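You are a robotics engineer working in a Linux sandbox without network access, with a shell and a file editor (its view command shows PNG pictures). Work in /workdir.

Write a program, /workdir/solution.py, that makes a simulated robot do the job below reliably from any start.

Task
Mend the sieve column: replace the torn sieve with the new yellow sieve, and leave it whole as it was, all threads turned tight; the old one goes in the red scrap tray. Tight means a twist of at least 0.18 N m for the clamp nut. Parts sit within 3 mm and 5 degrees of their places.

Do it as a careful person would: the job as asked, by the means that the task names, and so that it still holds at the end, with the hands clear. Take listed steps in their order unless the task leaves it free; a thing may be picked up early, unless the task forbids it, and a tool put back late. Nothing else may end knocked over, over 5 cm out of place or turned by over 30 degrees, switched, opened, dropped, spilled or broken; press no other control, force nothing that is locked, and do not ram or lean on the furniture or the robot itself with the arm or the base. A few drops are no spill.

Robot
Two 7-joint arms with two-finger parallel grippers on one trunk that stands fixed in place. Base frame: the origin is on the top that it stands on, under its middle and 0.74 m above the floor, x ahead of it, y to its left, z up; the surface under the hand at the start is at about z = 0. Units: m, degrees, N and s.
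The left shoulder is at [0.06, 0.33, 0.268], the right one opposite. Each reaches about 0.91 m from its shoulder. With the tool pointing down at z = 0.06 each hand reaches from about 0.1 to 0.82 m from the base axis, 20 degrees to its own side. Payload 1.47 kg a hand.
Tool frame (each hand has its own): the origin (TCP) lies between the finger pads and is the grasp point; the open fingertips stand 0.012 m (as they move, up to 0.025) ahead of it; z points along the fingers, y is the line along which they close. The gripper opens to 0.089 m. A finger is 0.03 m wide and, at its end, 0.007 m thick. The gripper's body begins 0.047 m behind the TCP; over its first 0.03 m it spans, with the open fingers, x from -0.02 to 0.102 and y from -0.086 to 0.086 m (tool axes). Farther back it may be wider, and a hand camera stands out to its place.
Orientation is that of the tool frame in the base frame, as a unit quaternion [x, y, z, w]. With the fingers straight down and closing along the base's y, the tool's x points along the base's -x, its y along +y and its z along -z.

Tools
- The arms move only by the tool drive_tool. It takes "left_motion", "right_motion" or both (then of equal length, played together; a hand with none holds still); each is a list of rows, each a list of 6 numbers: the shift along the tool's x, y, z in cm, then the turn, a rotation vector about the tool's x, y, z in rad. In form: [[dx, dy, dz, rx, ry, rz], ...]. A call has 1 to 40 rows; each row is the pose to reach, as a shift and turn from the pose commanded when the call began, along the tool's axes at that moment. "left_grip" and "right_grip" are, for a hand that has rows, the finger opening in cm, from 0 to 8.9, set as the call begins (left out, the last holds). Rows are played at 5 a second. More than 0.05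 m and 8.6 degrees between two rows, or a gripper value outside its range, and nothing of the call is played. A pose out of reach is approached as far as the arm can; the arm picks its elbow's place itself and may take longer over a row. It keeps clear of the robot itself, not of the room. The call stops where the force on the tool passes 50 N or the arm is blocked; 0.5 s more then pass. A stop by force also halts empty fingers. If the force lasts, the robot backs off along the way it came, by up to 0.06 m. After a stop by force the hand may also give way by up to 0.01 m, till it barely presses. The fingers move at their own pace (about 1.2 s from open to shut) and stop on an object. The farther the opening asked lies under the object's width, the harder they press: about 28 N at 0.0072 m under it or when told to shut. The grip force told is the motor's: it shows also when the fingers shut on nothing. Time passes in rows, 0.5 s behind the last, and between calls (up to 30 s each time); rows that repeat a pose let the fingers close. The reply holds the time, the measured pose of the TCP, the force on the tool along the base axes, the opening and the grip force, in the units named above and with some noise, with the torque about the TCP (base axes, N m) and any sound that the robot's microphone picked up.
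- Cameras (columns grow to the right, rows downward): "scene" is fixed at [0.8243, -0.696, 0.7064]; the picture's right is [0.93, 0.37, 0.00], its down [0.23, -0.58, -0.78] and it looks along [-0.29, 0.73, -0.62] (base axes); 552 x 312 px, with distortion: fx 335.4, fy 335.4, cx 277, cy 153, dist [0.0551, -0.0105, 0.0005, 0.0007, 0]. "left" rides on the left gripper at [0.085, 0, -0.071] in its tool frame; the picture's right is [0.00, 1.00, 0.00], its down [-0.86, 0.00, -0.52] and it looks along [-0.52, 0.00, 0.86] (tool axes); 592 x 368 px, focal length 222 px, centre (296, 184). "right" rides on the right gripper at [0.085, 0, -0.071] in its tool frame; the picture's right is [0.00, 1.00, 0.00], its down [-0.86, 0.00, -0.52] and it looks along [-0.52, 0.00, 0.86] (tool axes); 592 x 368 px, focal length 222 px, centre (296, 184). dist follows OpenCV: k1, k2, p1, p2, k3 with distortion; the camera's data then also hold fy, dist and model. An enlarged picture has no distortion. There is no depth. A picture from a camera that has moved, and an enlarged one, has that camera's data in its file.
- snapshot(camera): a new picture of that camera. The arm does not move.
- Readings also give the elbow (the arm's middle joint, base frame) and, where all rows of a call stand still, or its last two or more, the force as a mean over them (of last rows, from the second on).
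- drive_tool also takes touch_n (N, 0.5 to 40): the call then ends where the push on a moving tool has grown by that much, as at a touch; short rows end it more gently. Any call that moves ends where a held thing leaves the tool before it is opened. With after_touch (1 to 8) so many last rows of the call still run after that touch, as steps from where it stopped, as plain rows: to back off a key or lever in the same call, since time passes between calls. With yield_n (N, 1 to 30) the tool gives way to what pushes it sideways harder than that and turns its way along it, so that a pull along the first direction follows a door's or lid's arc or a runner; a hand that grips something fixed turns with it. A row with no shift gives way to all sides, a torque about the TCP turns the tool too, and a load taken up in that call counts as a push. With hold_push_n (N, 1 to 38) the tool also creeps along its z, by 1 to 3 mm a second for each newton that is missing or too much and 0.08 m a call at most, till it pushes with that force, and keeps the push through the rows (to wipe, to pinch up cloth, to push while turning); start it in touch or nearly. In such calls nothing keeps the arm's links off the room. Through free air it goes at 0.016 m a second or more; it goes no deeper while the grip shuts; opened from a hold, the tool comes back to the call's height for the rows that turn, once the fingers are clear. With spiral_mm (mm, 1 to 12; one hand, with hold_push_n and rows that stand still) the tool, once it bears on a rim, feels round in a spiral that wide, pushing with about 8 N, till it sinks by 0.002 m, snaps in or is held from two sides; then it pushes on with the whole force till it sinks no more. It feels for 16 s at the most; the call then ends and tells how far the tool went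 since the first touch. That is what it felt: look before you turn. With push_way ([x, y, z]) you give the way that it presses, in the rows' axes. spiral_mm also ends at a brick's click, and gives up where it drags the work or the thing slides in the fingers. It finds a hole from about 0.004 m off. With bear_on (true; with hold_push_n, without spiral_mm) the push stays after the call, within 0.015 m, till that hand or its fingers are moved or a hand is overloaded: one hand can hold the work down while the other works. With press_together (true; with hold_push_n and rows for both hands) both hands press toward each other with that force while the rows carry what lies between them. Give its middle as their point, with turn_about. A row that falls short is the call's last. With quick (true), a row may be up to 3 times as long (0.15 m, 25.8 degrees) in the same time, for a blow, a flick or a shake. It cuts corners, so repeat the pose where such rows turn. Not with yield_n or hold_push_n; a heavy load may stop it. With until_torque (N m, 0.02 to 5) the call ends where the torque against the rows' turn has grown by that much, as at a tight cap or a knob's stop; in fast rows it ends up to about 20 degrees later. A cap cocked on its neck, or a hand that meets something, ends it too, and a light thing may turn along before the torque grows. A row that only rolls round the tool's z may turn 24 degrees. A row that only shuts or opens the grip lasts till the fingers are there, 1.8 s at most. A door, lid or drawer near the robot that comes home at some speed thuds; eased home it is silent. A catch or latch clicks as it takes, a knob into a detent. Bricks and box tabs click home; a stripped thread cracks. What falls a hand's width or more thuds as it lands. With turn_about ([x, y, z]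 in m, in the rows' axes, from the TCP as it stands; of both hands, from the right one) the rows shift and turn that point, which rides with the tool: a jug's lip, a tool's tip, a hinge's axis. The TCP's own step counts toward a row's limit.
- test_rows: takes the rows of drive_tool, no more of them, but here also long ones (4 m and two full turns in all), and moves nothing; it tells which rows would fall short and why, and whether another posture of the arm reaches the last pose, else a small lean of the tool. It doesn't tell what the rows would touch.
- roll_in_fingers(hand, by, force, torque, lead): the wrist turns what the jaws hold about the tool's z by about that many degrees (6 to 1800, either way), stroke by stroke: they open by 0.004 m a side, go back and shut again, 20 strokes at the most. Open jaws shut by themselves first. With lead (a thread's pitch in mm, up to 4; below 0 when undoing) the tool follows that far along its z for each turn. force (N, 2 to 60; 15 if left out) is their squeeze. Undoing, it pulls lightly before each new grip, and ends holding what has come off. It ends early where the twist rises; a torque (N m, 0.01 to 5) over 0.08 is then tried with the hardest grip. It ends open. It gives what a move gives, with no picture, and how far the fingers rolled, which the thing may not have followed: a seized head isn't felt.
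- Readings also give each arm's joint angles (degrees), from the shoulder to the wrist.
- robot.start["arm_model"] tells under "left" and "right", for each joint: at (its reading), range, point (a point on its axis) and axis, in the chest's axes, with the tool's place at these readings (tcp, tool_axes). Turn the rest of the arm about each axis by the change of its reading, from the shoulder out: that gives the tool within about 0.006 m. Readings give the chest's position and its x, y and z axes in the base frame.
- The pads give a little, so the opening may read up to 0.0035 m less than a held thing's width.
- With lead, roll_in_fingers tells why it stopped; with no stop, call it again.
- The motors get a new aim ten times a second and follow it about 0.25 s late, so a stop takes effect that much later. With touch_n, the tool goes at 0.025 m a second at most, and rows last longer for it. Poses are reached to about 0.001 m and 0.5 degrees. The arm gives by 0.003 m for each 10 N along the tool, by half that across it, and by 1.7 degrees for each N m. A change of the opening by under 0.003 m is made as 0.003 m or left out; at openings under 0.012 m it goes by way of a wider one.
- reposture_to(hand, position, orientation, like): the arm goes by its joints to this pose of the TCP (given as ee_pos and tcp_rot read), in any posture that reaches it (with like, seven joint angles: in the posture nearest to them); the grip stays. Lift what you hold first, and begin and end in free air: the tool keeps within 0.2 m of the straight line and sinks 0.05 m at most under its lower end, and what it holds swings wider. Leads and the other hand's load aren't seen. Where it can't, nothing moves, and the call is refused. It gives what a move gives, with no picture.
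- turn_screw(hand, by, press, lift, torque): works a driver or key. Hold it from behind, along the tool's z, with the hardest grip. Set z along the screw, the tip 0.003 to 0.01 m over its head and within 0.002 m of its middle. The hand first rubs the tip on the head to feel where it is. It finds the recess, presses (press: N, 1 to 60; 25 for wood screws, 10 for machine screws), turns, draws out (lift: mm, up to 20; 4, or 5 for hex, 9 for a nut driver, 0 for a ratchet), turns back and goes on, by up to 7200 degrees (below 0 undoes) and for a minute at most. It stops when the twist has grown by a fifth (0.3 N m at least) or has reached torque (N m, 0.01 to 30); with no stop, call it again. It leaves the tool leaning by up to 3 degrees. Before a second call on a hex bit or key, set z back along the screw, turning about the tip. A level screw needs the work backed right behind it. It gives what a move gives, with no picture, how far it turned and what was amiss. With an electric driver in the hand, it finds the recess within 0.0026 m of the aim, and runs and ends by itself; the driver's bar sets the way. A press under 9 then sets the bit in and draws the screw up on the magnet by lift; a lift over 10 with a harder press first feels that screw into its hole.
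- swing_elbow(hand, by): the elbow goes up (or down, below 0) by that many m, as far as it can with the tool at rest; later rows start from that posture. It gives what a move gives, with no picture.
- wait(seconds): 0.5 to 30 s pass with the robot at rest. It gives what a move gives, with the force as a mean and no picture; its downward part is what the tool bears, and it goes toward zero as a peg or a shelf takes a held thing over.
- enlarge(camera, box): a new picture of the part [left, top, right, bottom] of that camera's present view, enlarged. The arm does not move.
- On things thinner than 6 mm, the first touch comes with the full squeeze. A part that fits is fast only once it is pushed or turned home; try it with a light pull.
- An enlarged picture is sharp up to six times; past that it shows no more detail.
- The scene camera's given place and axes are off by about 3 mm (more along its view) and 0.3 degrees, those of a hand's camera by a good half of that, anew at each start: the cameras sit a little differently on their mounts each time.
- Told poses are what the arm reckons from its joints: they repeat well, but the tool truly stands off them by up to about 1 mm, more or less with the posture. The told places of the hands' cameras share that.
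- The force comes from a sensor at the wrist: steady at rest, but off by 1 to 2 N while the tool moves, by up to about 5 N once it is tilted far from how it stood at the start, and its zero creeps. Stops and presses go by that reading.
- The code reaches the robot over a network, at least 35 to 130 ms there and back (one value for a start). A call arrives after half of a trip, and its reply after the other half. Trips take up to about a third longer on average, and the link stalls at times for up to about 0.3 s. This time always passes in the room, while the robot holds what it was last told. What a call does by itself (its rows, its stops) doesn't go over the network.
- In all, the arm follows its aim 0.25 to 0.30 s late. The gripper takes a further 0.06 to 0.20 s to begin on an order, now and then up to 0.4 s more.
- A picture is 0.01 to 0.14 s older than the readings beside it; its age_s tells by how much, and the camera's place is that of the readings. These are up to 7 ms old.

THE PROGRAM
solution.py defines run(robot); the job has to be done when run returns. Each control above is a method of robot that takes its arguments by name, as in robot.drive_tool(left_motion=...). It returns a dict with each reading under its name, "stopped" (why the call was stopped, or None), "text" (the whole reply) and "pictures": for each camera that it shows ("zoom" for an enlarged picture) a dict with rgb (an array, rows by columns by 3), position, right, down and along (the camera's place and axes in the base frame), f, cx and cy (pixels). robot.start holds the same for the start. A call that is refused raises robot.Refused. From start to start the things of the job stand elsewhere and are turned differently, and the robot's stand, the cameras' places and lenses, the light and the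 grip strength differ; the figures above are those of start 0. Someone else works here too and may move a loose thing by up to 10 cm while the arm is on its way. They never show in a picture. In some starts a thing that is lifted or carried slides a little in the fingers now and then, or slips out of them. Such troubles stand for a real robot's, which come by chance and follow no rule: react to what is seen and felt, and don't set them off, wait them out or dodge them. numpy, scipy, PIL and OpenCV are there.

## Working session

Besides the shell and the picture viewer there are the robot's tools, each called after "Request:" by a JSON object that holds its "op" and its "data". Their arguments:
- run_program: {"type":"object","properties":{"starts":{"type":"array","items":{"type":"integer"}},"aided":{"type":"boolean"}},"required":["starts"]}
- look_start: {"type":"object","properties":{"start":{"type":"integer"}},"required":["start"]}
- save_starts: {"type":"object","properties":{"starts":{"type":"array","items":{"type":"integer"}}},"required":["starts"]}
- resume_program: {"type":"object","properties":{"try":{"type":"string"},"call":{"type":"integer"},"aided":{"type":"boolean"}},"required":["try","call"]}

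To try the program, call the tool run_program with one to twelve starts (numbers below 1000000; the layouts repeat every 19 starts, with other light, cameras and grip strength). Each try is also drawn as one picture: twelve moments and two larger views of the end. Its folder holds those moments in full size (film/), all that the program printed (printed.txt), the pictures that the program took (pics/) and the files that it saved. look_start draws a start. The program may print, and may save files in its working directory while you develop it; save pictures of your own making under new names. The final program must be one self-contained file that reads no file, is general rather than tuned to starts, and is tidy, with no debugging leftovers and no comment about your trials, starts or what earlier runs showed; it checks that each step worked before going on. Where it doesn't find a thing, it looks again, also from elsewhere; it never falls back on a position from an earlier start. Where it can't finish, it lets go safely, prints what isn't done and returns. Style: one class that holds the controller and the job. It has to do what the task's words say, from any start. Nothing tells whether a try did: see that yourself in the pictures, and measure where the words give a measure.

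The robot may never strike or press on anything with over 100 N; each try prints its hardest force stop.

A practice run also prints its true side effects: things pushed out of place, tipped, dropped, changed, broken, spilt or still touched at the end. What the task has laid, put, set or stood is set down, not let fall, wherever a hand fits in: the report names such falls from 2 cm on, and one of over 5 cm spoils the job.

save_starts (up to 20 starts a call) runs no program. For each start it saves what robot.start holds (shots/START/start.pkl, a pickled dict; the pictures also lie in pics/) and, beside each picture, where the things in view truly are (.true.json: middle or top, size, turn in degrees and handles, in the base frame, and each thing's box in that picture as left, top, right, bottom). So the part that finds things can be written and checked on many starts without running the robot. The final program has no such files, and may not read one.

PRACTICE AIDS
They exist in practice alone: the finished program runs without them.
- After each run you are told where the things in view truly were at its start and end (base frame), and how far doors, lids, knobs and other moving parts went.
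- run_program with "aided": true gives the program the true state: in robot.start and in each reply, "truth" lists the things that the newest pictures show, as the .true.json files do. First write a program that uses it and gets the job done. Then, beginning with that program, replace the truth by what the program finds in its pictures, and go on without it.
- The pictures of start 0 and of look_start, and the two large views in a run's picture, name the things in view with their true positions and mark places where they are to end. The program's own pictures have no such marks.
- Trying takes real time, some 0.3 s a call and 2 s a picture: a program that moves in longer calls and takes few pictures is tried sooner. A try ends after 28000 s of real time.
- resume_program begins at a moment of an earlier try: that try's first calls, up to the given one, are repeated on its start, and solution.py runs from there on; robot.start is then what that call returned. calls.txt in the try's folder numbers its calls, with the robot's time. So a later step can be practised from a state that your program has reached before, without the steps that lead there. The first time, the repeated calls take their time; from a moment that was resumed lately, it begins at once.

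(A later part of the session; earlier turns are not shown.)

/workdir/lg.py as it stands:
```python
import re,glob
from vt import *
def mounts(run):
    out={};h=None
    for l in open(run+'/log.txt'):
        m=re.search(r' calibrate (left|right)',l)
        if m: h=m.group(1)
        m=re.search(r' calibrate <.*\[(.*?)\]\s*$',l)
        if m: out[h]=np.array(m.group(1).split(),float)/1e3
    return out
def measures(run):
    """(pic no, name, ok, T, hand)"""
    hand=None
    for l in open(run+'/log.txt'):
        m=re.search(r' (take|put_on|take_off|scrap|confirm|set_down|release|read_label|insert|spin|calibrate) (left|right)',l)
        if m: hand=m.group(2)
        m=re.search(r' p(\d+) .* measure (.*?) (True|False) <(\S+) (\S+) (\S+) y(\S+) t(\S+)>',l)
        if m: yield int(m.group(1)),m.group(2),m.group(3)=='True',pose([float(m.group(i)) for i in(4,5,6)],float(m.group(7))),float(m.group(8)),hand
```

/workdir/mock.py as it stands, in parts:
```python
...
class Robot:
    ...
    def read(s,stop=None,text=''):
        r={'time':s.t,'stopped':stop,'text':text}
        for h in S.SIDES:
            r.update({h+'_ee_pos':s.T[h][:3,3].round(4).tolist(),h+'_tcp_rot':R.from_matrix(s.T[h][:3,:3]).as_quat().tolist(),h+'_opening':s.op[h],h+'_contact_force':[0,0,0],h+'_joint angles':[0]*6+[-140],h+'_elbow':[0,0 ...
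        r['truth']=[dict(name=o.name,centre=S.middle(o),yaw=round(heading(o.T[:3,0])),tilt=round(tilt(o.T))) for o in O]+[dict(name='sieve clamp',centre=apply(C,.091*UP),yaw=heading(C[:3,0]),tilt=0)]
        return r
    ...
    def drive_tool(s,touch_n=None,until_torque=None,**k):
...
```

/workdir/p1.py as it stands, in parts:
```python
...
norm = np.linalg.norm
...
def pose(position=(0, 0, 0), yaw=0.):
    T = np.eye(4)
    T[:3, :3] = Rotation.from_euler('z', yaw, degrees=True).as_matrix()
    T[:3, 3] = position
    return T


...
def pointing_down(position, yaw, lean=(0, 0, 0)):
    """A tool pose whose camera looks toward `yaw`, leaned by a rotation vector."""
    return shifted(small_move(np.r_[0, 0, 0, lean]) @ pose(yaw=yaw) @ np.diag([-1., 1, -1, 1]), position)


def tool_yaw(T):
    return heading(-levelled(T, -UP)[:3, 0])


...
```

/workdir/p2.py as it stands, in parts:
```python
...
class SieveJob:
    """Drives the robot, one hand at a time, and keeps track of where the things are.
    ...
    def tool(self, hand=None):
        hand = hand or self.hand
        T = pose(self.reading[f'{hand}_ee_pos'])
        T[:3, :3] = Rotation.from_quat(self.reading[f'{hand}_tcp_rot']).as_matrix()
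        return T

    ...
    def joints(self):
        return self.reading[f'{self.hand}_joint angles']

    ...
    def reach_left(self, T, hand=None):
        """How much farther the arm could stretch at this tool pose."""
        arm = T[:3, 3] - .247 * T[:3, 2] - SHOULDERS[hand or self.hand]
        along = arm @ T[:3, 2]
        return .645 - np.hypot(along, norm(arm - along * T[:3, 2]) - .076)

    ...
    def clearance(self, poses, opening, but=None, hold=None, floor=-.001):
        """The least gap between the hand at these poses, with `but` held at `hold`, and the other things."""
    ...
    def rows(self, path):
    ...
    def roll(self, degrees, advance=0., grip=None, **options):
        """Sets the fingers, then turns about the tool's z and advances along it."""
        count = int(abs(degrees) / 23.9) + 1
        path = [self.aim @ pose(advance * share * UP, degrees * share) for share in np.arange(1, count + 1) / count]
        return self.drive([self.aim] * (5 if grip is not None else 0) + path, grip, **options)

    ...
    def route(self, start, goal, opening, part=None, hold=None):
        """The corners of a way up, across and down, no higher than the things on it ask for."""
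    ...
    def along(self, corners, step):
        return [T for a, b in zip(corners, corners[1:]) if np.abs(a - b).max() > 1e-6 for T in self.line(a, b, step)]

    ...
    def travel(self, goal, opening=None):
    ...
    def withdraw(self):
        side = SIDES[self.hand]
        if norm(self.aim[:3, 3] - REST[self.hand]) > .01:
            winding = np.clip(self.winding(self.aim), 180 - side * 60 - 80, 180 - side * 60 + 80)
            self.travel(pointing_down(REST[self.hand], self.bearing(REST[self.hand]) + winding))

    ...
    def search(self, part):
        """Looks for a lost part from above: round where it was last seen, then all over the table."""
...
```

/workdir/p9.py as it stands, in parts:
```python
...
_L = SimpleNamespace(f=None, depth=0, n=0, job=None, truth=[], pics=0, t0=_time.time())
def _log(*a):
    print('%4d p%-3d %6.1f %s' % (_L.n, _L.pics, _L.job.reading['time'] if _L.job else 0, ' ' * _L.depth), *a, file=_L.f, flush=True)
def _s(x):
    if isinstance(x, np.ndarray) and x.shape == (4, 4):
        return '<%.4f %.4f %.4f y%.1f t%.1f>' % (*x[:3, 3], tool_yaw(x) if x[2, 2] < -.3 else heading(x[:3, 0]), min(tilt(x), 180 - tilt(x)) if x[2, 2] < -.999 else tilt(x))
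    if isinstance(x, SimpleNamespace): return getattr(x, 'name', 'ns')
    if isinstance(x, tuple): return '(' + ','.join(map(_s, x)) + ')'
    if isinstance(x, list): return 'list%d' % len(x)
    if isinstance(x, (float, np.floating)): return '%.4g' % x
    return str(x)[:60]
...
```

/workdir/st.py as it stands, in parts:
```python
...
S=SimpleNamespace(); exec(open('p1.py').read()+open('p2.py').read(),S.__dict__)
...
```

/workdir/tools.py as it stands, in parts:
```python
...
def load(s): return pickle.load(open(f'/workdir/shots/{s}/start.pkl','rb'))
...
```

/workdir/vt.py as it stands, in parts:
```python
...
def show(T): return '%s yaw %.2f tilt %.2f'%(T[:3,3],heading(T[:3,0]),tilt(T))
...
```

```bash
cd /workdir; for s in $(seq 31 42); do echo "== $s swing $(grep -c SWING runs/020_start$s/log.txt) repost $(grep -c REPOSTURE runs/020_start$s/log.txt) $(cat runs/020_start$s/printed.txt | head -c 200)"; grep -E '!!|INDUCED|HEARD|STOP|ROLL|search|END' runs/020_start$s/log.txt | grep -v 'torque grew' | cut -c1-200 | sed 's/  */ /g'; done
```

```text
== 31 swing 2 repost 1 
 502 p226 787.7 ROLL fingers rolled: 7.0 | strokes: 2 | stopped: the twist at the wrist rose to the torque asked for
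 584 p259 952.7 ROLL fingers rolled: 9.0 | strokes: 2 | stopped: the twist at the wrist rose to the torque asked for
 594 p263 982.6 END real 2528 cpu 68
== 32 swing 9 repost 0 
 165 p61 315.7 STOP stopped in row 9 (right hand): the held thing left the tool; the commanded pose is now the measured 
 165 p61 317.8 !! take the clamp bar slipped out of the fingers
 167 p61 322.8 search right clamp bar
 469 p207 762.6 ROLL fingers rolled: 20.0 | strokes: 2 | stopped: the twist at the wrist rose to the torque asked for
 551 p240 920.3 ROLL fingers rolled: 53.0 | strokes: 2 | stopped: the twist at the wrist rose to the torque asked for
 562 p244 953.5 END real 2534 cpu 105
== 33 swing 5 repost 2 
 482 p207 768.3 ROLL fingers rolled: 0.0 | strokes: 2 | stopped: the twist at the wrist rose to the torque asked for
 565 p241 922.4 ROLL fingers rolled: 20.0 | strokes: 2 | stopped: the twist at the wrist rose to the torque asked for
 575 p245 950.9 END real 2506 cpu 66
== 34 swing 3 repost 1 
 338 p150 540.8 search right clamp bar
 459 p206 756.3 ROLL fingers rolled: 20.0 | strokes: 2 | stopped: the twist at the wrist rose to the torque asked for
 472 p213 778.1 ROLL fingers rolled: 21.0 | strokes: 2 | stopped: the twist at the wrist rose to the torque asked for
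 555 p248 925.8 ROLL fingers rolled: 40.0 | strokes: 2 | stopped: the twist at the wrist rose to the torque asked for
 565 p252 956.0 END real 2548 cpu 101
== 35 swing 5 repost 1 
 456 p195 747.3 ROLL fingers rolled: 48.0 | strokes: 2 | stopped: the twist at the wrist rose to the torque asked for
 539 p229 901.5 ROLL fingers rolled: 10.0 | strokes: 2 | stopped: the twist at the wrist rose to the torque asked for
 549 p233 928.9 END real 2477 cpu 67
== 36 swing 6 repost 3 
 440 p190 678.9 ROLL fingers rolled: 40.0 | strokes: 2 | stopped: the twist at the wrist rose to the torque asked for
 523 p225 823.1 ROLL fingers rolled: 1.0 | strokes: 2 | stopped: the twist at the wrist rose to the torque asked for
 535 p229 855.4 END real 2328 cpu 62
== 37 swing 8 repost 2 
 268 p109 496.3 search left yellow sieve
 490 p211 837.5 ROLL fingers rolled: 9.0 | strokes: 2 | stopped: the twist at the wrist rose to the torque asked for
 574 p246 995.6 ROLL fingers rolled: 36.0 | strokes: 2 | stopped: the twist at the wrist rose to the torque asked for
 585 p250 1029.8 END real 2585 cpu 86
== 38 swing 5 repost 2 
 285 p109 486.3 !! insert the yellow sieve does not go home
 287 p109 489.3 STOP stopped in row 5 (left hand): the force on the tool passed its limit at 103 N (the readings are from
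 287 p109 491.0 !! travel stopped in row 5 (left hand): the force on the tool passed its limit at 103 N (the readings are from after the stop); th
 482 p198 767.8 ROLL stops so far: 1, the hardest at 103 N | fingers rolled: 47.0 | strokes: 2 | stopped: the twist at the wrist rose to the torque asked for
 564 p232 920.9 ROLL stops so far: 1, the hardest at 103 N | fingers rolled: 19.0 | strokes: 2 | stopped: the twist at the wrist rose to the torque asked for
 574 p236 950.2 END real 2555 cpu 67
== 39 swing 10 repost 0 
 463 p202 716.3 ROLL fingers rolled: 0.0 | strokes: 2 | stopped: the twist at the wrist rose to the torque asked for
 544 p235 869.8 ROLL fingers rolled: 9.0 | strokes: 2 | stopped: the twist at the wrist rose to the torque asked for
 556 p239 901.9 END real 2360 cpu 63
== 40 swing 7 repost 1 
 438 p191 706.0 ROLL fingers rolled: 10.0 | strokes: 2 | stopped: the twist at the wrist rose to the torque asked for
 520 p223 867.7 ROLL fingers rolled: 20.0 | strokes: 2 | stopped: the twist at the wrist rose to the torque asked for
 530 p227 896.1 END real 2405 cpu 63
== 41 swing 9 repost 2 
 314 p129 526.5 search left red sieve
 508 p220 808.9 ROLL fingers rolled: 1.0 | strokes: 2 | stopped: the twist at the wrist rose to the torque asked for
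 589 p253 962.2 ROLL fingers rolled: 10.0 | strokes: 2 | stopped: the twist at the wrist rose to the torque asked for
 601 p257 992.9 END real 2530 cpu 94
== 42 swing 6 repost 1 
 468 p202 723.1 ROLL fingers rolled: 20.0 | strokes: 2 | stopped: the twist at the wrist rose to the torque asked for
 551 p237 872.2 ROLL fingers rolled: 54.0 | strokes: 2 | stopped: the twist at the wrist rose to the torque asked for
 561 p241 904.0 END real 2496 cpu 64
```

```bash
cd /workdir && awk '$1>=250 && $1<=325' runs/020_start38/log.txt | cut -c1-220 | sed 's/  */ /g'; sed -n 270,292p runs/020_start38/calls.txt | cut -c1-260
```

```text
 251 p101 445.5 fit q0.90 1 [0.1147 0.188 0.2467]
 251 p101 445.5 measure_hold True [ 0.307 -0.0828 29.0327] [ 0.0043 0.005 -1. ] TRUE d=[0.2 0.3 3.2] yaw 85.0 tilt 0
 251 p101 445.5 insert left <0.6009 -0.1030 0.0860 y66.4 t0.0>
 252 p101 452.8 travel <0.6005 -0.1031 0.1360 y-162.2 t0.4> [-0.8165 -0.2971 -0.8312] q1237 [43 52 -8 54] elb 0.41
 253 p102 452.8 fit q0.90 1 [ 0.3272 0.1953 -0.3272]
 253 p102 452.8 measure_hold True [ 0.6745 -0.1712 29.3636] [ 0.0048 0.0049 -1. ] TRUE d=[ 0.6 -0.1 2.8] yaw 67.0 tilt 0
 255 p104 452.8 fit q0.72 2 [-1.378 0.0897 0. ]
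 255 p104 452.8 measure_clamp <0.5996 -0.1029 0.0000 y66.9 t0.0> TRUE d=[-0.4 0.1 0. ] yaw 67.0 tilt 0 
 258 p104 457.1 lower 0.002645 [-0.3, -0.3, 0.9] [-0.7035 -0.0787]
 259 p104 458.6 lower 0.002345 [-0.4, -0.1, 0.6] [-0.7035 0.0213]
 261 p105 459.8 fit q0.91 1 [0.0835 0.0643 0.3807]
 261 p105 459.8 measure_hold True [ 0.7781 -0.204 28.9838] [ 0.0051 0.0056 -1. ] TRUE d=[0.3 0.8 3.2] yaw 67.0 tilt 0
 264 p105 463.8 lower 0.003026 [-0.1, 0.1, 1.2] [-0.1041 -0.1287]
 265 p105 465.3 lower 0.003026 [-0.7, 0.4, 1.2] [-0.2041 -0.1287]
 267 p106 466.5 fit q0.89 1 [-0.0443 -0.4006 -0.4745]
 267 p106 466.5 measure_hold True [ 0.6058 0.159 29.4593] [ 0.0061 0.0063 -1. ] TRUE d=[ 0.6 -0.1 3. ] yaw 67.0 tilt 0
 270 p106 470.5 lower 0.002451 [0.1, -0.1, 1.1] [-0.2153 -0.5395]
 271 p106 471.8 lower 0.002451 [-0.2, -0.1, 0.7] [-0.2153 -0.4395]
 273 p107 473.1 fit q0.89 1 [0.0205 0.3047 0.317 ]
 273 p107 473.1 measure_hold True [ 0.724 -0.1222 29.142 ] [ 0.0061 0.0056 -1. ] TRUE d=[0.9 0.7 3.1] yaw 67.0 tilt 0
 276 p107 477.1 lower 0.002468 [0.4, -0.3, 0.8] [ 0.8009 -0.0171]
 277 p107 478.4 lower 0.002468 [0.3, 0.1, 0.8] [ 0.6009 -0.1171]
 279 p108 479.7 fit q0.89 1 [-0.3038 0.207 0.1005]
 279 p108 479.7 measure_hold True [ 0.5011 -0.4131 29.0373] [ 0.0068 0.0067 -1. ] TRUE d=[0.8 0.2 2.7] yaw 67.0 tilt 0
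 282 p108 483.6 lower 0.002668 [-0.6, 0.6, 0.6] [0.4263 0.3666]
 283 p108 485.1 lower 0.002668 [-0.3, 0.7, 0.9] [0.2263 0.2666]
 285 p109 486.3 fit q0.90 1 [ 0.0063 -0.3143 0.1101]
 285 p109 486.3 measure_hold True [ 0.4103 -0.1119 28.928 ] [ 0.0057 0.0054 -1. ] TRUE d=[ 0.5 -0. 2.9] yaw 67.0 tilt 0
 285 p109 486.3 !! insert the yellow sieve does not go home
 285 p109 486.3 let_go left
 285 p109 486.3 set_aside left
 285 p109 486.3 set_down left <0.4600 -0.1720 0.0000 y105.0 t0.0>
 287 p109 489.3 STOP stopped in row 5 (left hand): the force on the tool passed its limit at 103 N (the readings are from
 287 p109 491.0 !! travel stopped in row 5 (left hand): the force on the tool passed its limit at 103 N (the readings are from after the stop); th
 287 p109 491.0 set_aside left
 287 p109 491.0 set_down left <0.4600 -0.1720 0.0000 y105.0 t0.0>
 289 p109 496.8 travel <0.4596 -0.1725 0.0539 y-123.6 t0.4> [-0.3461 0.0545 0.5746] q1237 [ 56 44 -6 105] elb 0.44
 290 p110 496.8 fit q0.92 1 [ 0.1539 -0.072 -0.4144]
 290 p110 496.8 measure_hold True [ 0.4347 0.052 29.344 ] [ 0.0062 0.0041 -1. ] TRUE d=[0.8 0.9 3.2] yaw 105.0 tilt 1
 292 p110 500.4 lower 0.00276 [-0.1, -0.1, 1.1] [ 0.4848 -0.3815]
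 292 p110 500.4 release left
 294 p110 503.7 put_on left yellow sieve
 296 p110 510.5 travel <0.3300 0.4200 0.3400 y-141.6 t0.0> [ 0.8 -0.3 -0.6] q1237 [ 36 -50 -33 49] elb 0.49
 297 p110 513.8 travel <0.4605 -0.1725 0.1630 y-173.4 t0.0> [0.0586 0.1694 0.7201] q1237 [ 34 -3 -12 15] elb 0.56
 298 p111 513.8 fit q0.81 1 [-0.3273 -0.6207 -6.0081]
 298 p111 513.8 fit q0.77 1 [-0.1306 -0.0594 0.7623]
 298 p111 513.8 measure yellow sieve True <0.4601 -0.1732 -0.0025 y105.1 t0.0> TRUE d=[ 0.1 -0.2 -2.5] yaw 106.0 tilt 0
 298 p111 513.8 plan -> (<0.4601 -0.1732 0.0270 y-128.1 t0.0>,<0.5996 -0.1029 0.0860 y66.9 t0.0>)
 298 p111 513.8 take right yellow sieve <0.4601 -0.1732 0.0270 y-128.1 t0.0> 0.06
 299 p111 518.0 travel <0.4601 -0.1732 0.0720 y-128.1 t0.0> [0.5565 0.5423 0.386 ] q1237 [ 40 8 -18 -34] elb 0.55
 300 p112 518.0 fit q0.90 1 [0.8516 0.4667 2.4725]
 300 p112 518.0 fit q0.87 1 [-0.1745 -0.2087 -0.1614]
 300 p112 518.0 measure yellow sieve True <0.4608 -0.1730 -0.0002 y105.1 t0.0> TRUE d=[ 0.8 0. -0.2] yaw 106.0 tilt 0
 305 p113 525.5 fit q0.89 1 [ 1.0248 -0.4536 0.0639]
 305 p113 525.5 measure_hold True [-0.693 1.0865 29.7067] [-0.0035 -0.0034 -1. ] TRUE d=[ 1.2 -0.5 -0.6] yaw 106.0 tilt 0
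 305 p113 525.5 insert right <0.5996 -0.1029 0.0860 y66.9 t0.0>
 306 p113 531.1 travel <0.6001 -0.1018 0.1367 y-166.3 t0.3> [-0.0101 -0.0062 0.7923] q1237 [ 38 28 -18 2] elb 0.50
 307 p114 531.1 fit q0.90 1 [0.3893 0.5825 0.0369]
 307 p114 531.1 measure_hold True [-0.1751 0.6142 29.6741] [-0.0059 -0.002 -1. ] TRUE d=[ 1. -0.3 -0.2] yaw 68.0 tilt 0
 309 p116 531.1 fit q0.73 2 [ 0.8872 -2.8459 0. ]
 309 p116 531.1 measure_clamp <0.6005 -0.1058 0.0000 y66.6 t0.0> TRUE d=[0.5 0.2 0. ] yaw 67.0 tilt 0 
 312 p116 536.0 lower -0.0003761 [-0.4, 0.1, 1.2] [0.7323 0.2645]
 312 p116 536.0 release right
 314 p116 539.3 put_on -> False
 314 p116 539.3 put_on right yellow sieve
 317 p119 539.3 fit q0.82 3 [-0.0002 -0.03 0. ]
 317 p119 539.3 measure_clamp <0.6005 -0.1058 0.0000 y66.5 t0.0> TRUE d=[0.5 0.2 0. ] yaw 67.0 tilt 0 
 318 p120 539.3 fit q0.89 1 [0.0111 0.1008 0.1749]
 318 p120 539.3 fit q0.85 1 [-0.4009 -0.1353 -0.2825]
 318 p120 539.3 measure yellow sieve True <0.6009 -0.1055 0.0855 y66.5 t0.0> seated TRUE d=[ 0.9 -0.5 -0.5] yaw 67.0 tilt 0
 318 p120 539.3 read_label right yellow sieve
 319 p120 542.4 travel <0.6447 -0.1160 0.1555 y166.5 t0.0> [ 0.031 0.3884 -0.2162] q1237 [ 35 35 -20 26] elb 0.48
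 320 p121 542.4 fit q0.98 1 [-0.3477 0.4122 -0.4289]
 320 p121 542.4 fit q0.97 1 [ 0.0459 -0.0371 0.0331]
 320 p121 542.4 measure yellow sieve True <0.6006 -0.1051 0.0851 y66.5 t0.0> seated TRUE d=[ 0.6 -0.1 -0.9] yaw 67.0 tilt 0
 321 p122 542.4 put_on -> True
 321 p122 542.4 put_on right red sieve
 322 p122 547.0 travel <0.4240 0.0927 0.0694 y-178.5 t0.0> [-0.1483 0.0216 -0.0592] q1237 [ 60 28 -12 43] elb 0.50
 323 p123 547.0 fit q0.86 1 [0.3282 0.0776 0.5145]
 323 p123 547.0 fit q0.86 1 [-0.2111 -0.0231 -0.1412]
 323 p123 547.0 measure red sieve True <0.4242 0.0927 -0.0003 y45.0 t0.0> TRUE d=[ 1.2 -0.3 -0.3] yaw 45.0 tilt 0
 323 p123 547.0 plan -> (<0.4242 0.0927 0.0292 y-173.5 t0.0>,<0.6005 -0.1058 0.1100 y66.5 t0.0>)
 323 p123 547.0 take right red sieve <0.4242 0.0927 0.0292 y-173.5 t0.0> 0.06
 324 p123 550.0 travel <0.4242 0.0927 0.0742 y-173.5 t0.0> [-0.3654 0.2671 0.0674] q1237 [ 60 28 -12 38] elb 0.50
 325 p124 550.0 fit q0.86 1 [0.0121 0.1965 0.1813]
 325 p124 550.0 fit q0.84 1 [-0.229 -0.0331 -0.1596]
 325 p124 550.0 measure red sieve True <0.4239 0.0929 -0.0002 y45.0 t0.0> TRUE d=[ 0.9 -0.1 -0.2] yaw 45.0 tilt 0
270 470.5 s drive_tool
271 471.8 s drive_tool
272 473.1 s drive_tool
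273 473.1 s enlarge
274 474.1 s drive_tool
275 474.9 s drive_tool
276 477.1 s drive_tool
277 478.4 s drive_tool
278 479.7 s drive_tool
279 479.7 s enlarge
280 480.8 s drive_tool
281 481.6 s drive_tool
282 483.6 s drive_tool
283 485.1 s drive_tool
284 486.3 s drive_tool
285 486.4 s enlarge
286 489.3 s drive_tool
287 491.0 s drive_tool
288 495.8 s drive_tool
289 496.8 s drive_tool
290 496.9 s enlarge
291 497.9 s drive_tool
292 500.4 s drive_tool
```

```bash
cd /workdir && for s in $(seq 31 42); do echo "$s $(grep -E 'calibrate (left|right)' runs/020_start$s/log.txt | awk '{print $5}' | tr '\n' ' ') | $(grep -E ' insert ' runs/020_start$s/log.txt | awk '{print substr($5,1,1)}' | tr -d '\n') | $(grep -E ' lower ' runs/020_start$s/log.txt | awk '{printf "%.1f ", $5*1000}')"; done; cat > rt.py <<'E'
from st import *
run='runs/020_start38'
st=tools.load(0); job=S.SieveJob(SimpleNamespace(start=st)); job.hand='left'
job.clamp.T=pose((.5996,-.1029,0),66.9); job.clamp.lost=False
v=lv(run,pk(run,109)); T=v.tool; print(show(T),tool_yaw(T),job.reach_left(T))
job.hold=pose((.0004,0,.029))@np.diag([-1.,1,-1,1]); job.load=job.new; job.new.lost=False; job.new.T=T@job.hold
goal=S.pointing_down((.4596,-.1725,.0539),-123.6)
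r=job.route(T,goal,.058,job.new,job.hold)
for c in r: print(show(c))
print([round(job.clearance([x],.058,job.new,job.hold,-1),4) for x in (T,goal)])
for x in job.along(r,.025): print(x[:3,3],round(tool_yaw(x)),round(job.clearance([x],.058,job.new,job.hold,-1),4),round(job.reach_left(x),4))
E
python rt.py
```

```text
31 right left  | llllrrrr | 0.5 1.0 -0.1 0.7 0.1 0.4 -0.4 -0.4 -0.0 0.2 0.9 23.0 2.3 24.7 24.3 0.9 -0.1 -0.6 
32 right left  | lrrrrr | 0.9 0.7 -0.4 0.8 0.4 0.4 -0.2 0.5 0.6 -0.1 -0.2 -0.2 
33 right left  | llllrrr | 0.2 0.6 0.6 0.7 0.4 0.4 0.0 0.1 0.0 0.5 -0.4 5.2 5.0 6.6 6.6 -0.4 -0.0 
34 right left  | lrrrrr | 0.6 0.6 0.2 0.7 0.2 1.2 0.0 0.1 0.6 1.2 4.4 -0.2 0.2 
35 left right  | lrllrr | 0.2 0.5 -0.3 1.0 -0.1 0.4 -0.2 0.3 0.3 -0.5 4.2 0.1 5.0 0.0 
36 left right  | llllll | 0.6 0.3 -0.1 0.2 0.0 -0.2 0.8 0.2 0.7 -0.1 4.8 0.0 0.1 
37 left right  | llllll | 0.6 0.1 0.1 -0.1 -0.3 0.3 0.3 0.5 0.4 0.1 5.2 5.1 5.9 5.8 5.0 5.1 0.3 -0.3 
38 right  | lirrrrrr | 0.3 0.3 -0.5 0.2 -0.2 0.0 2.6 2.3 3.0 3.0 2.5 2.5 2.5 2.5 2.7 2.7 2.8 -0.4 0.2 0.2 0.1 -0.4 0.1 
39 left right  | llllll | 0.7 0.5 -0.3 0.7 0.5 0.1 -0.0 -0.0 0.7 21.4 19.2 24.0 24.0 21.5 21.2 -0.7 4.1 -0.2 -0.3 
40 left right  | lllllr | 0.2 0.3 1.3 0.6 -0.0 0.7 0.2 -0.0 0.8 -0.3 4.4 -0.1 -0.5 
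41 left right  | llllll | 0.3 0.4 0.0 0.6 0.3 -0.3 -0.1 -0.2 0.3 0.5 0.8 22.1 21.9 23.3 23.3 21.4 -0.3 3.9 -0.5 -0.7 
42 right left  | lrrrrr | 0.5 0.4 -0.6 0.5 -0.3 -0.3 0.6 -0.5 0.0 -0.5 4.1 4.3 5.1 5.0 6.1 6.1 5.8 6.0 -0.4 -0.9 
[ 0.5986 -0.1055  0.1288] yaw 18.26 tilt 179.44 -161.73697264329076 0.021565120343731814
[ 0.5986 -0.1055  0.1288] yaw 18.26 tilt 179.44
[ 0.5986 -0.1055  0.2339] yaw 18.26 tilt 179.44
[ 0.4596 -0.1725  0.2339] yaw 56.40 tilt 180.00
[ 0.4596 -0.1725  0.0539] yaw 56.40 tilt 180.00
[np.float64(0.0076), np.float64(0.0342)]
[ 0.5986 -0.1055  0.1498] -162 0.0184 0.0176
[ 0.5986 -0.1055  0.1708] -162 0.0196 0.013
[ 0.5986 -0.1055  0.1918] -162 0.0231 0.0077
[ 0.5986 -0.1055  0.2129] -162 0.0265 0.0018
[ 0.5986 -0.1055  0.2339] -162 0.0395 -0.0048
[ 0.5787 -0.115   0.2339] -156 0.0299 0.0034
[ 0.5589 -0.1246  0.2339] -151 0.0254 0.0111
[ 0.539  -0.1342  0.2339] -145 0.0274 0.0182
[ 0.5192 -0.1438  0.2339] -140 0.0345 0.0247
[ 0.4993 -0.1533  0.2339] -134 0.0464 0.0305
[ 0.4795 -0.1629  0.2339] -129 0.0625 0.0357
[ 0.4596 -0.1725  0.2339] -124 0.0804 0.0403
[ 0.4596 -0.1725  0.2114] -124 0.073 0.0478
[ 0.4596 -0.1725  0.1889] -124 0.0648 0.0546
[ 0.4596 -0.1725  0.1664] -124 0.0555 0.0606
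[ 0.4596 -0.1725  0.1439] -124 0.0517 0.0658
[ 0.4596 -0.1725  0.1214] -124 0.0498 0.0701
[ 0.4596 -0.1725  0.0989] -124 0.0498 0.0736
[ 0.4596 -0.1725  0.0764] -124 0.0465 0.0763
[ 0.4596 -0.1725  0.0539] -124 0.0342 0.078
```

View /workdir/runs/020_start38/film.png

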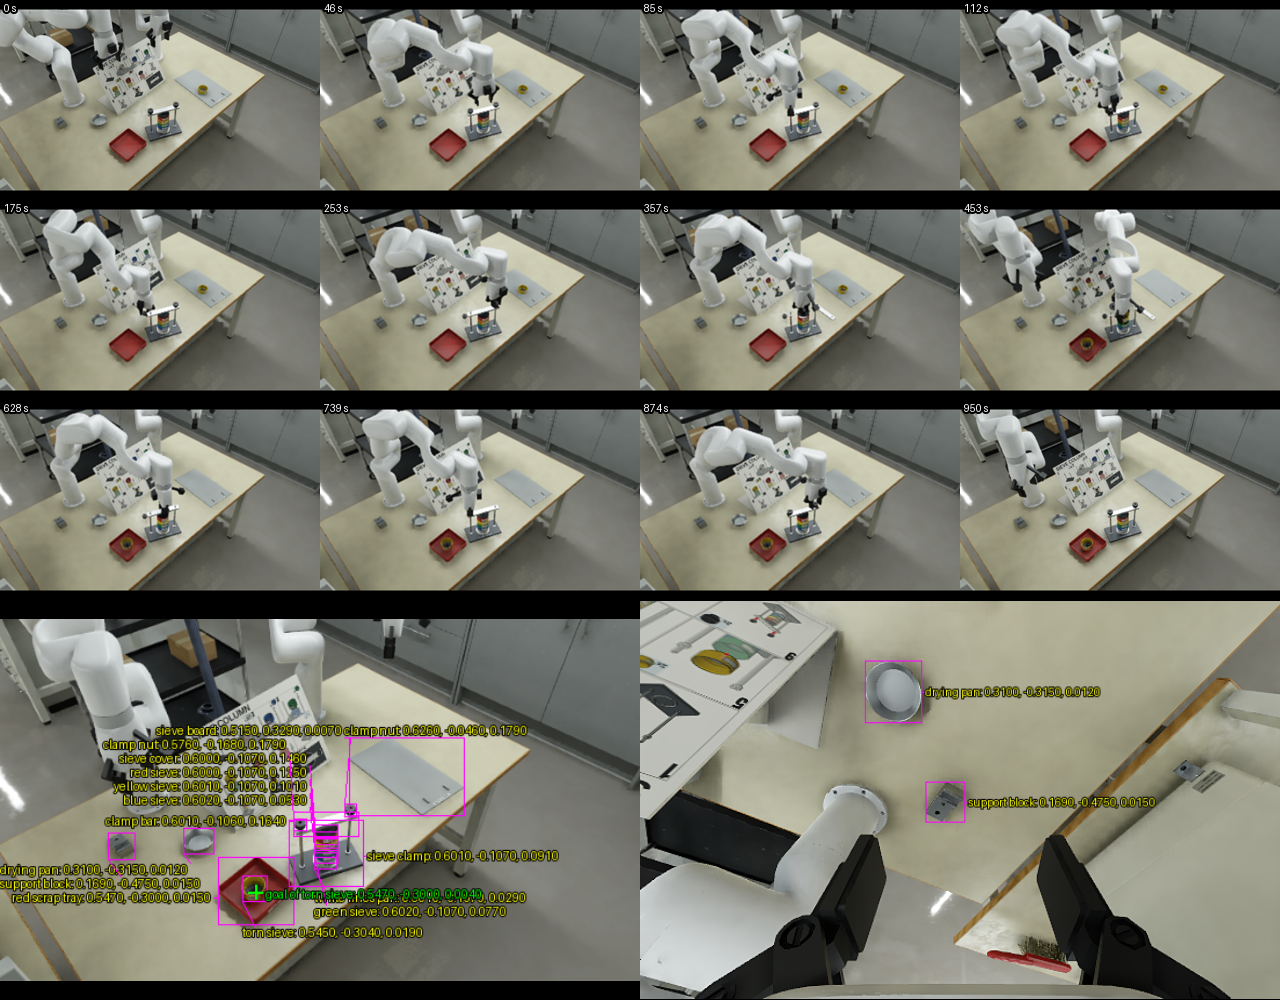

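```bash
cd /workdir && cat > e_short.py <<'E'
def _main(job):
    _L.job = job; job.hand='right'; job.withdraw(); job.hand='left'
    job.roll(job.joints()[6] / 2)
    def P(x,y,z,yaw=-162): return pointing_down((x,y,z),yaw)
    def go(path,**k):
        r=job.robot.drive_tool(**job.rows(path),**k); job.reading=r
        _log('asked',_s(path[-1]),'got',_s(job.tool()),'reach %.4f'%job.reach_left(path[-1]),r['stopped'],'|',' '.join(l for l in r['text'].split('\n') if not l.startswith(('left_','right_','chest'))), job.joints())
        job.aim=path[-1]
    job.travel(P(.45,.05,.3),.06)
    go(job.along([job.aim,P(.5,-.05,.3)],.025))
    for z in (.3,.33,.36):
        go(job.along([job.aim,P(.55,-.1,.3),P(.55,-.1,z),P(.5,-.05,z),P(.5,-.05,.3)],.025))
        job.aim=job.tool(); go([job.aim]*2)
        go(job.along([job.aim,P(.5,-.05,.3)],.025) or [job.aim])
    for x in np.arange(.53,.6,.005):
        go(job.along([job.aim,P(x,-.1,.3)],.025))
        if norm((job.tool()-job.aim)[:3,3])>.006: break
E
cat p1.py p2.py p9.py e_short.py > solution.py
```

```text
(no output)
```

Request:
{"op": "run_program", "data": {"starts": [38], "aided": true}}

```text
start 38: the program ran to its end; ended at 32 s after 23 calls; force stops 0; side effects: none; picture: runs/021_start38/film.png
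truly, at the start (base frame, m): sieve clamp middle [0.599, -0.101, 0.091], turned 65.0 degrees; white fines pan middle [0.599, -0.101, 0.029], turned 65.0 degrees; blue sieve middle [0.599, -0.101, 0.053], turned 65.0 degrees; green sieve middle [0.599, -0.101, 0.077], turned 65.0 degrees; yellow sieve middle [0.55, 0.29, 0.021], turned 85.0 degrees; red sieve middle [0.599, -0.101, 0.125], turned 65.0 degrees; sieve cover middle [0.599, -0.101, 0.146], turned 65.0 degrees; clamp bar middle [0.599, -0.101, 0.164], turned 65.0 degrees; clamp nut middle [0.571, -0.161, 0.179], turned 65.0 degrees; clamp nut middle [0.626, -0.041, 0.179], turned 65.0 degrees; torn sieve middle [0.599, -0.101, 0.101], turned 65.0 degrees; red scrap tray top [0.547, -0.3, 0.004], turned 95.0 degrees; leaflet middle [0.23, -0.013, 0.133], turned 95.0 degrees; drying pan middle [0.31, -0.315, 0.012], turned -79.0 degrees; red scrap tray middle [0.547, -0.3, 0.015], turned 95.0 degrees
truly, at the end (base frame, m): sieve clamp middle [0.599, -0.101, 0.091], turned 65.0 degrees; white fines pan middle [0.599, -0.101, 0.029], turned 65.0 degrees; blue sieve middle [0.599, -0.101, 0.053], turned 65.0 degrees; green sieve middle [0.599, -0.101, 0.077], turned 65.0 degrees; yellow sieve middle [0.55, 0.29, 0.021], turned 85.0 degrees; red sieve middle [0.599, -0.101, 0.125], turned 65.0 degrees; sieve cover middle [0.599, -0.101, 0.146], turned 65.0 degrees; clamp bar middle [0.599, -0.101, 0.164], turned 65.0 degrees; clamp nut middle [0.571, -0.161, 0.179], turned 65.0 degrees; clamp nut middle [0.626, -0.041, 0.179], turned 65.0 degrees; torn sieve middle [0.599, -0.101, 0.101], turned 65.0 degrees; red scrap tray top [0.547, -0.3, 0.004], turned 95.0 degrees; drying pan middle [0.31, -0.315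, 0.012], turned -79.0 degrees; red scrap tray middle [0.547, -0.3, 0.015], turned 95.0 degrees; support block middle [0.169, -0.475, 0.015], turned 178.0 degrees; leaflet middle [0.23, -0.013, 0.133], turned 95.0 degrees
```

```bash
cd /workdir && cut -c1-520 runs/021_start38/log.txt
```

```text
   1 p0      2.5  travel <0.3300 -0.4200 0.3400 y-58.4 t0.0> [ 0.5 -0.3 -0.4] q1237 [  34  -49  -32 -112] elb 0.49
   3 p0      7.7  travel <0.4500 0.0500 0.3000 y-162.0 t0.0> [ 0.2  0.4 -0.3] q1237 [28  0  7 54] elb 0.56
   4 p0      9.3  asked <0.5000 -0.0500 0.3000 y-162.0 t0.0> got <0.4999 -0.0500 0.2996 y-161.9 t0.3> reach 0.0677 None | time: 9.3 left joints allow a turn about the tool's z of: [250.0, -120.0] [33.2, 21.6, 10.0, 77.3, -3.7, 81.6, 61.2]
   5 p0     11.1  asked <0.5000 -0.0500 0.3000 y-162.0 t0.0> got <0.4998 -0.0502 0.3000 y-161.9 t0.0> reach 0.0677 None | time: 11.1 left joints allow a turn about the tool's z of: [250.0, -120.0] [33.1, 21.4, 10.1, 77.5, -3.7, 81.4, 61.2]
   6 p0     12.2  asked <0.4998 -0.0502 0.3000 y-161.9 t0.0> got <0.4999 -0.0500 0.3003 y-161.9 t0.2> reach 0.0677 None | time: 12.2 left joints allow a turn about the tool's z of: [250.0, -120.0] [33.1, 21.5, 10.1, 77.3, -3.7, 81.6, 61.2]
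   7 p0     13.0  asked <0.5000 -0.0500 0.3000 y-162.0 t0.0> got <0.5005 -0.0490 0.3001 y-161.9 t0.2> reach 0.0677 None | time: 13.0 left joints allow a turn about the tool's z of: [250.0, -120.0] [33.0, 21.6, 10.1, 77.3, -3.7, 81.6, 61.1]
   8 p0     14.8  asked <0.5000 -0.0500 0.3000 y-162.0 t0.0> got <0.5498 -0.0989 0.3239 y-161.9 t0.3> reach 0.0677 None | time: 14.8 left hand out of reach, approached as far as the arm can: row 5 (row 5: the arm is stretched; short by 0.006 m and 0.0 degrees) left joints allow a turn about the tool's z of: [240.0, -120.0] [39.8, 50.9, 5.5, 25.2, -4.3, 103.8, 60.3]
   9 p0     15.9  asked <0.5498 -0.0989 0.3239 y-161.9 t0.3> got <0.5501 -0.0986 0.3237 y-161.9 t0.3> reach -0.0038 None | time: 15.9 left joints allow a turn about the tool's z of: [240.0, -120.0] [39.8, 50.9, 5.5, 25.2, -4.3, 103.8, 60.3]
  10 p0     17.2  asked <0.5000 -0.0500 0.3000 y-162.0 t0.0> got <0.4997 -0.0489 0.3010 y-161.8 t0.3> reach 0.0677 None | time: 17.2 left joints allow a turn about the tool's z of: [240.0, -120.0] [37.8, 20.8, 3.9, 78.1, -1.4, 80.9, 59.8]
  11 p0     18.8  asked <0.5000 -0.0500 0.3000 y-162.0 t0.0> got <0.5490 -0.0985 0.3211 y-161.9 t0.1> reach 0.0677 None | time: 18.8 left hand out of reach, approached as far as the arm can: row 5 (row 5: the arm is stretched; short by 0.018 m and 0.0 degrees) left joints allow a turn about the tool's z of: [240.0, -120.0] [40.2, 48.3, 3.5, 30.3, -2.7, 101.4, 60.1]
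  12 p0     19.8  asked <0.5490 -0.0985 0.3211 y-161.9 t0.1> got <0.5490 -0.0985 0.3215 y-161.9 t0.2> reach -0.0025 None | time: 19.8 left joints allow a turn about the tool's z of: [240.0, -120.0] [40.2, 48.3, 3.5, 30.2, -2.7, 101.4, 60.1]
  13 p0     21.1  asked <0.5000 -0.0500 0.3000 y-162.0 t0.0> got <0.5005 -0.0494 0.3011 y-161.8 t0.2> reach 0.0677 None | time: 21.1 left joints allow a turn about the tool's z of: [240.0, -120.0] [37.6, 21.0, 4.1, 77.7, -1.5, 81.0, 59.8]
  14 p0     22.3  asked <0.5300 -0.1000 0.3000 y-162.0 t0.0> got <0.5303 -0.1002 0.3012 y-161.9 t0.4> reach 0.0184 None | time: 22.3 left joints allow a turn about the tool's z of: [250.0, -120.0] [40.4, 37.6, 4.2, 52.0, -3.0, 90.6, 61.8]
  15 p0     23.1  asked <0.5350 -0.1000 0.3000 y-162.0 t0.0> got <0.5347 -0.1003 0.3006 y-161.9 t0.4> reach 0.0151 None | time: 23.1 left joints allow a turn about the tool's z of: [250.0, -120.0] [40.2, 38.9, 4.2, 50.1, -2.9, 91.3, 61.5]
  16 p0     24.0  asked <0.5400 -0.1000 0.3000 y-162.0 t0.0> got <0.5400 -0.0995 0.3009 y-161.9 t0.4> reach 0.0118 None | time: 24.0 left joints allow a turn about the tool's z of: [250.0, -120.0] [40.0, 40.3, 4.1, 47.6, -3.0, 92.3, 61.0]
  17 p0     24.9  asked <0.5450 -0.1000 0.3000 y-162.0 t0.0> got <0.5454 -0.1001 0.3002 y-161.9 t0.4> reach 0.0084 None | time: 24.9 left joints allow a turn about the tool's z of: [240.0, -120.0] [39.9, 42.3, 4.0, 44.4, -3.0, 93.6, 60.7]
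  18 p0     25.7  asked <0.5500 -0.1000 0.3000 y-162.0 t0.0> got <0.5501 -0.1001 0.3008 y-161.9 t0.4> reach 0.0051 None | time: 25.7 left joints allow a turn about the tool's z of: [240.0, -120.0] [39.8, 44.2, 3.9, 40.9, -3.1, 95.0, 60.4]
  19 p0     26.6  asked <0.5550 -0.1000 0.3000 y-162.0 t0.0> got <0.5553 -0.0994 0.3008 y-161.9 t0.4> reach 0.0017 None | time: 26.6 left joints allow a turn about the tool's z of: [240.0, -120.0] [39.7, 46.6, 3.8, 36.8, -3.1, 96.8, 60.0]
  20 p0     27.4  asked <0.5600 -0.1000 0.3000 y-162.0 t0.0> got <0.5599 -0.0995 0.3012 y-161.9 t0.3> reach -0.0017 None | time: 27.4 left joints allow a turn about the tool's z of: [240.0, -120.0] [39.7, 49.9, 3.7, 30.9, -3.2, 99.3, 59.6]
  21 p0     28.3  asked <0.5650 -0.1000 0.3000 y-162.0 t0.0> got <0.5642 -0.0989 0.3004 y-162.1 t0.3> reach -0.0052 None | time: 28.3 left joints allow a turn about the tool's z of: [0.0, 0.0] [39.9, 55.5, 3.2, 20.8, -3.1, 103.6, 59.0]
  22 p0     29.1  asked <0.5700 -0.1000 0.3000 y-162.0 t0.0> got <0.5642 -0.0988 0.3001 y-162.1 t0.3> reach -0.0086 None | time: 29.1 left hand out of reach, approached as far as the arm can: row 1 (row 1: the arm is stretched; short by 0.006 m and 0.0 degrees) left joints allow a turn about the tool's z of: [240.0, -120.0] [39.9, 55.5, 3.2, 20.9, -3.1, 103.6, 59.0]
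  23 p0     31.8  asked <0.5750 -0.1000 0.3000 y-162.0 t0.0> got <0.5681 -0.0983 0.2995 y-162.1 t0.6> reach -0.0121 None | time: 31.8 left joints allow a turn about the tool's z of: [0.0, 0.0] [39.7, 55.2, 2.9, 21.7, -2.8, 102.7, 58.7]
  23 p0     31.8  END real 23 cpu 0
```

```bash
cd /workdir; python - <<'E'
import re
for s in range(31,43):
    L=open(f'runs/020_start{s}/log.txt').read().split('\n'); cur=None; out=[]
    for l in L:
        m=re.search(r' take \w+ (.*?) <',l)
        if m: name=m.group(1)
        if re.search(r' insert (left|right)',l): cur=[name,l.split()[4]]; 
        elif cur is not None:
            m=re.search(r'(measure_hold|measure_clamp).*TRUE d=\[(.*?)\] yaw (\S+)',l)
            if m:
                y=re.search(r' y(\S+) t',l)
                cur.append(m.group(1)[8]+'('+','.join(m.group(2).split()[:2])+')'+(' y%s/%s'%(y.group(1),m.group(3)) if y else ''))
            m=re.search(r' lower (\S+) .*\] \[(.*)\]',l)
            if m: cur.append('L%.1f[%s]'%(1e3*float(m.group(1)),','.join('%.1f'%float(x) for x in m.group(2).split())))
            if ' release' in l or '!!' in l:
                if sum(c[0]=='L' for c in cur)>1: print(s,*cur)
                cur=None
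E
```

```text
31 clamp bar right h(-0.2,1.2) c(0.6,0.4) y131.4/132.0 L23.0[0.1,0.5] L2.3[-0.1,0.3] h(-0.7,1.1) L24.7[0.4,-0.0] L24.3[0.5,0.2] h(-0.5,1.5) L0.9[-0.0,-0.0]
33 clamp nut right h(-0.4,-0.6) c(-0.9,-0.7) y87.6/87.0 L5.2[0.5,-0.2] L5.0[0.3,-0.1] h(-0.2,-0.2) L6.6[0.8,-0.6] L6.6[1.0,-0.5] h(-0.2,0.1) L-0.4[-0.2,-0.8]
34 clamp nut right h(-0.6,-0.7) c(-0.8,-0.) y135.1/135.0 L4.4[1.1,-0.1] L-0.2[0.5,-0.4]
35 clamp nut right h(0.3,0.6) c(-0.2,0.) y45.5/45.0 L4.2[0.9,-0.2] L0.1[0.4,0.2]
35 clamp nut right h(0.2,1.1) c(-0.,-0.4) y45.7/46.0 L5.0[-0.2,0.4] L0.0[0.5,0.9]
36 clamp nut left h(-0.,-0.5) c(0.3,-0.2) y75.3/75.0 L4.8[0.4,-0.1] L0.0[-0.0,-0.2]
37 clamp nut left h(-0.9,-0.5) c(0.,0.1) y42.9/43.0 L5.2[0.4,-0.3] L5.1[0.3,-0.4] h(-0.7,0.) L5.9[0.5,-0.1] L5.8[0.3,-0.2] h(-1.1,-0.2) L5.0[-0.2,-1.4] L5.1[-0.1,-1.3] h(-0.8,-0.4) L0.3[0.8,-0.5]
38 yellow sieve left h(0.6,-0.1) c(-0.4,0.1) y66.9/67.0 L2.6[-0.7,-0.1] L2.3[-0.7,0.0] h(0.3,0.8) L3.0[-0.1,-0.1] L3.0[-0.2,-0.1] h(0.6,-0.1) L2.5[-0.2,-0.5] L2.5[-0.2,-0.4] h(0.9,0.7) L2.5[0.8,-0.0] L2.5[0.6,-0.1] h(0.8,0.2) L2.7[0.4,0.4] L2.7[0.2,0.3] h(0.5,-0.)
39 clamp bar left h(-0.3,1.1) c(0.6,0.2) y137.5/138.0 L21.4[-0.2,0.2] L19.2[-0.1,0.1] h(-1.,0.9) L24.0[1.4,-0.1] L24.0[1.4,-0.5] h(-0.6,0.1) L21.5[0.3,-0.8] L21.2[0.4,-0.9] h(-0.2,0.8) L-0.7[1.0,-0.1]
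39 clamp nut left h(0.1,-0.1) c(0.1,-0.3) y137.8/138.0 L4.1[0.7,0.0] L-0.2[0.2,-0.1]
40 clamp nut left h(0.4,0.3) c(0.1,0.2) y36.0/35.0 L4.4[1.0,-0.1] L-0.1[0.3,0.3]
41 clamp bar left h(-0.6,0.) c(0.7,-0.6) y147.9/148.0 L22.1[-0.4,-0.4] L21.9[-0.5,-0.3] h(-0.9,0.) L23.3[0.3,-1.4] L23.3[0.8,-1.0] h(-0.5,-0.2) L21.4[-0.3,-0.7] L-0.3[-0.3,-0.6]
41 clamp nut left h(0.4,0.) c(-0.,-0.1) y148.1/148.0 L3.9[0.1,-0.6] L-0.5[-0.1,-0.1]
42 clamp nut right h(0.8,0.5) c(-0.1,0.7) y107.5/107.0 L4.1[0.1,0.1] L4.3[-0.1,0.2] h(0.9,-0.2) L5.1[-0.7,0.9] L5.0[-0.7,0.8] h(0.9,-0.2) L6.1[-0.2,1.2] L6.1[-0.3,1.0] h(0.5,0.5) L5.8[0.3,1.0] L6.0[0.2,1.1] h(0.6,0.1) L-0.4[-0.1,1.0]
```

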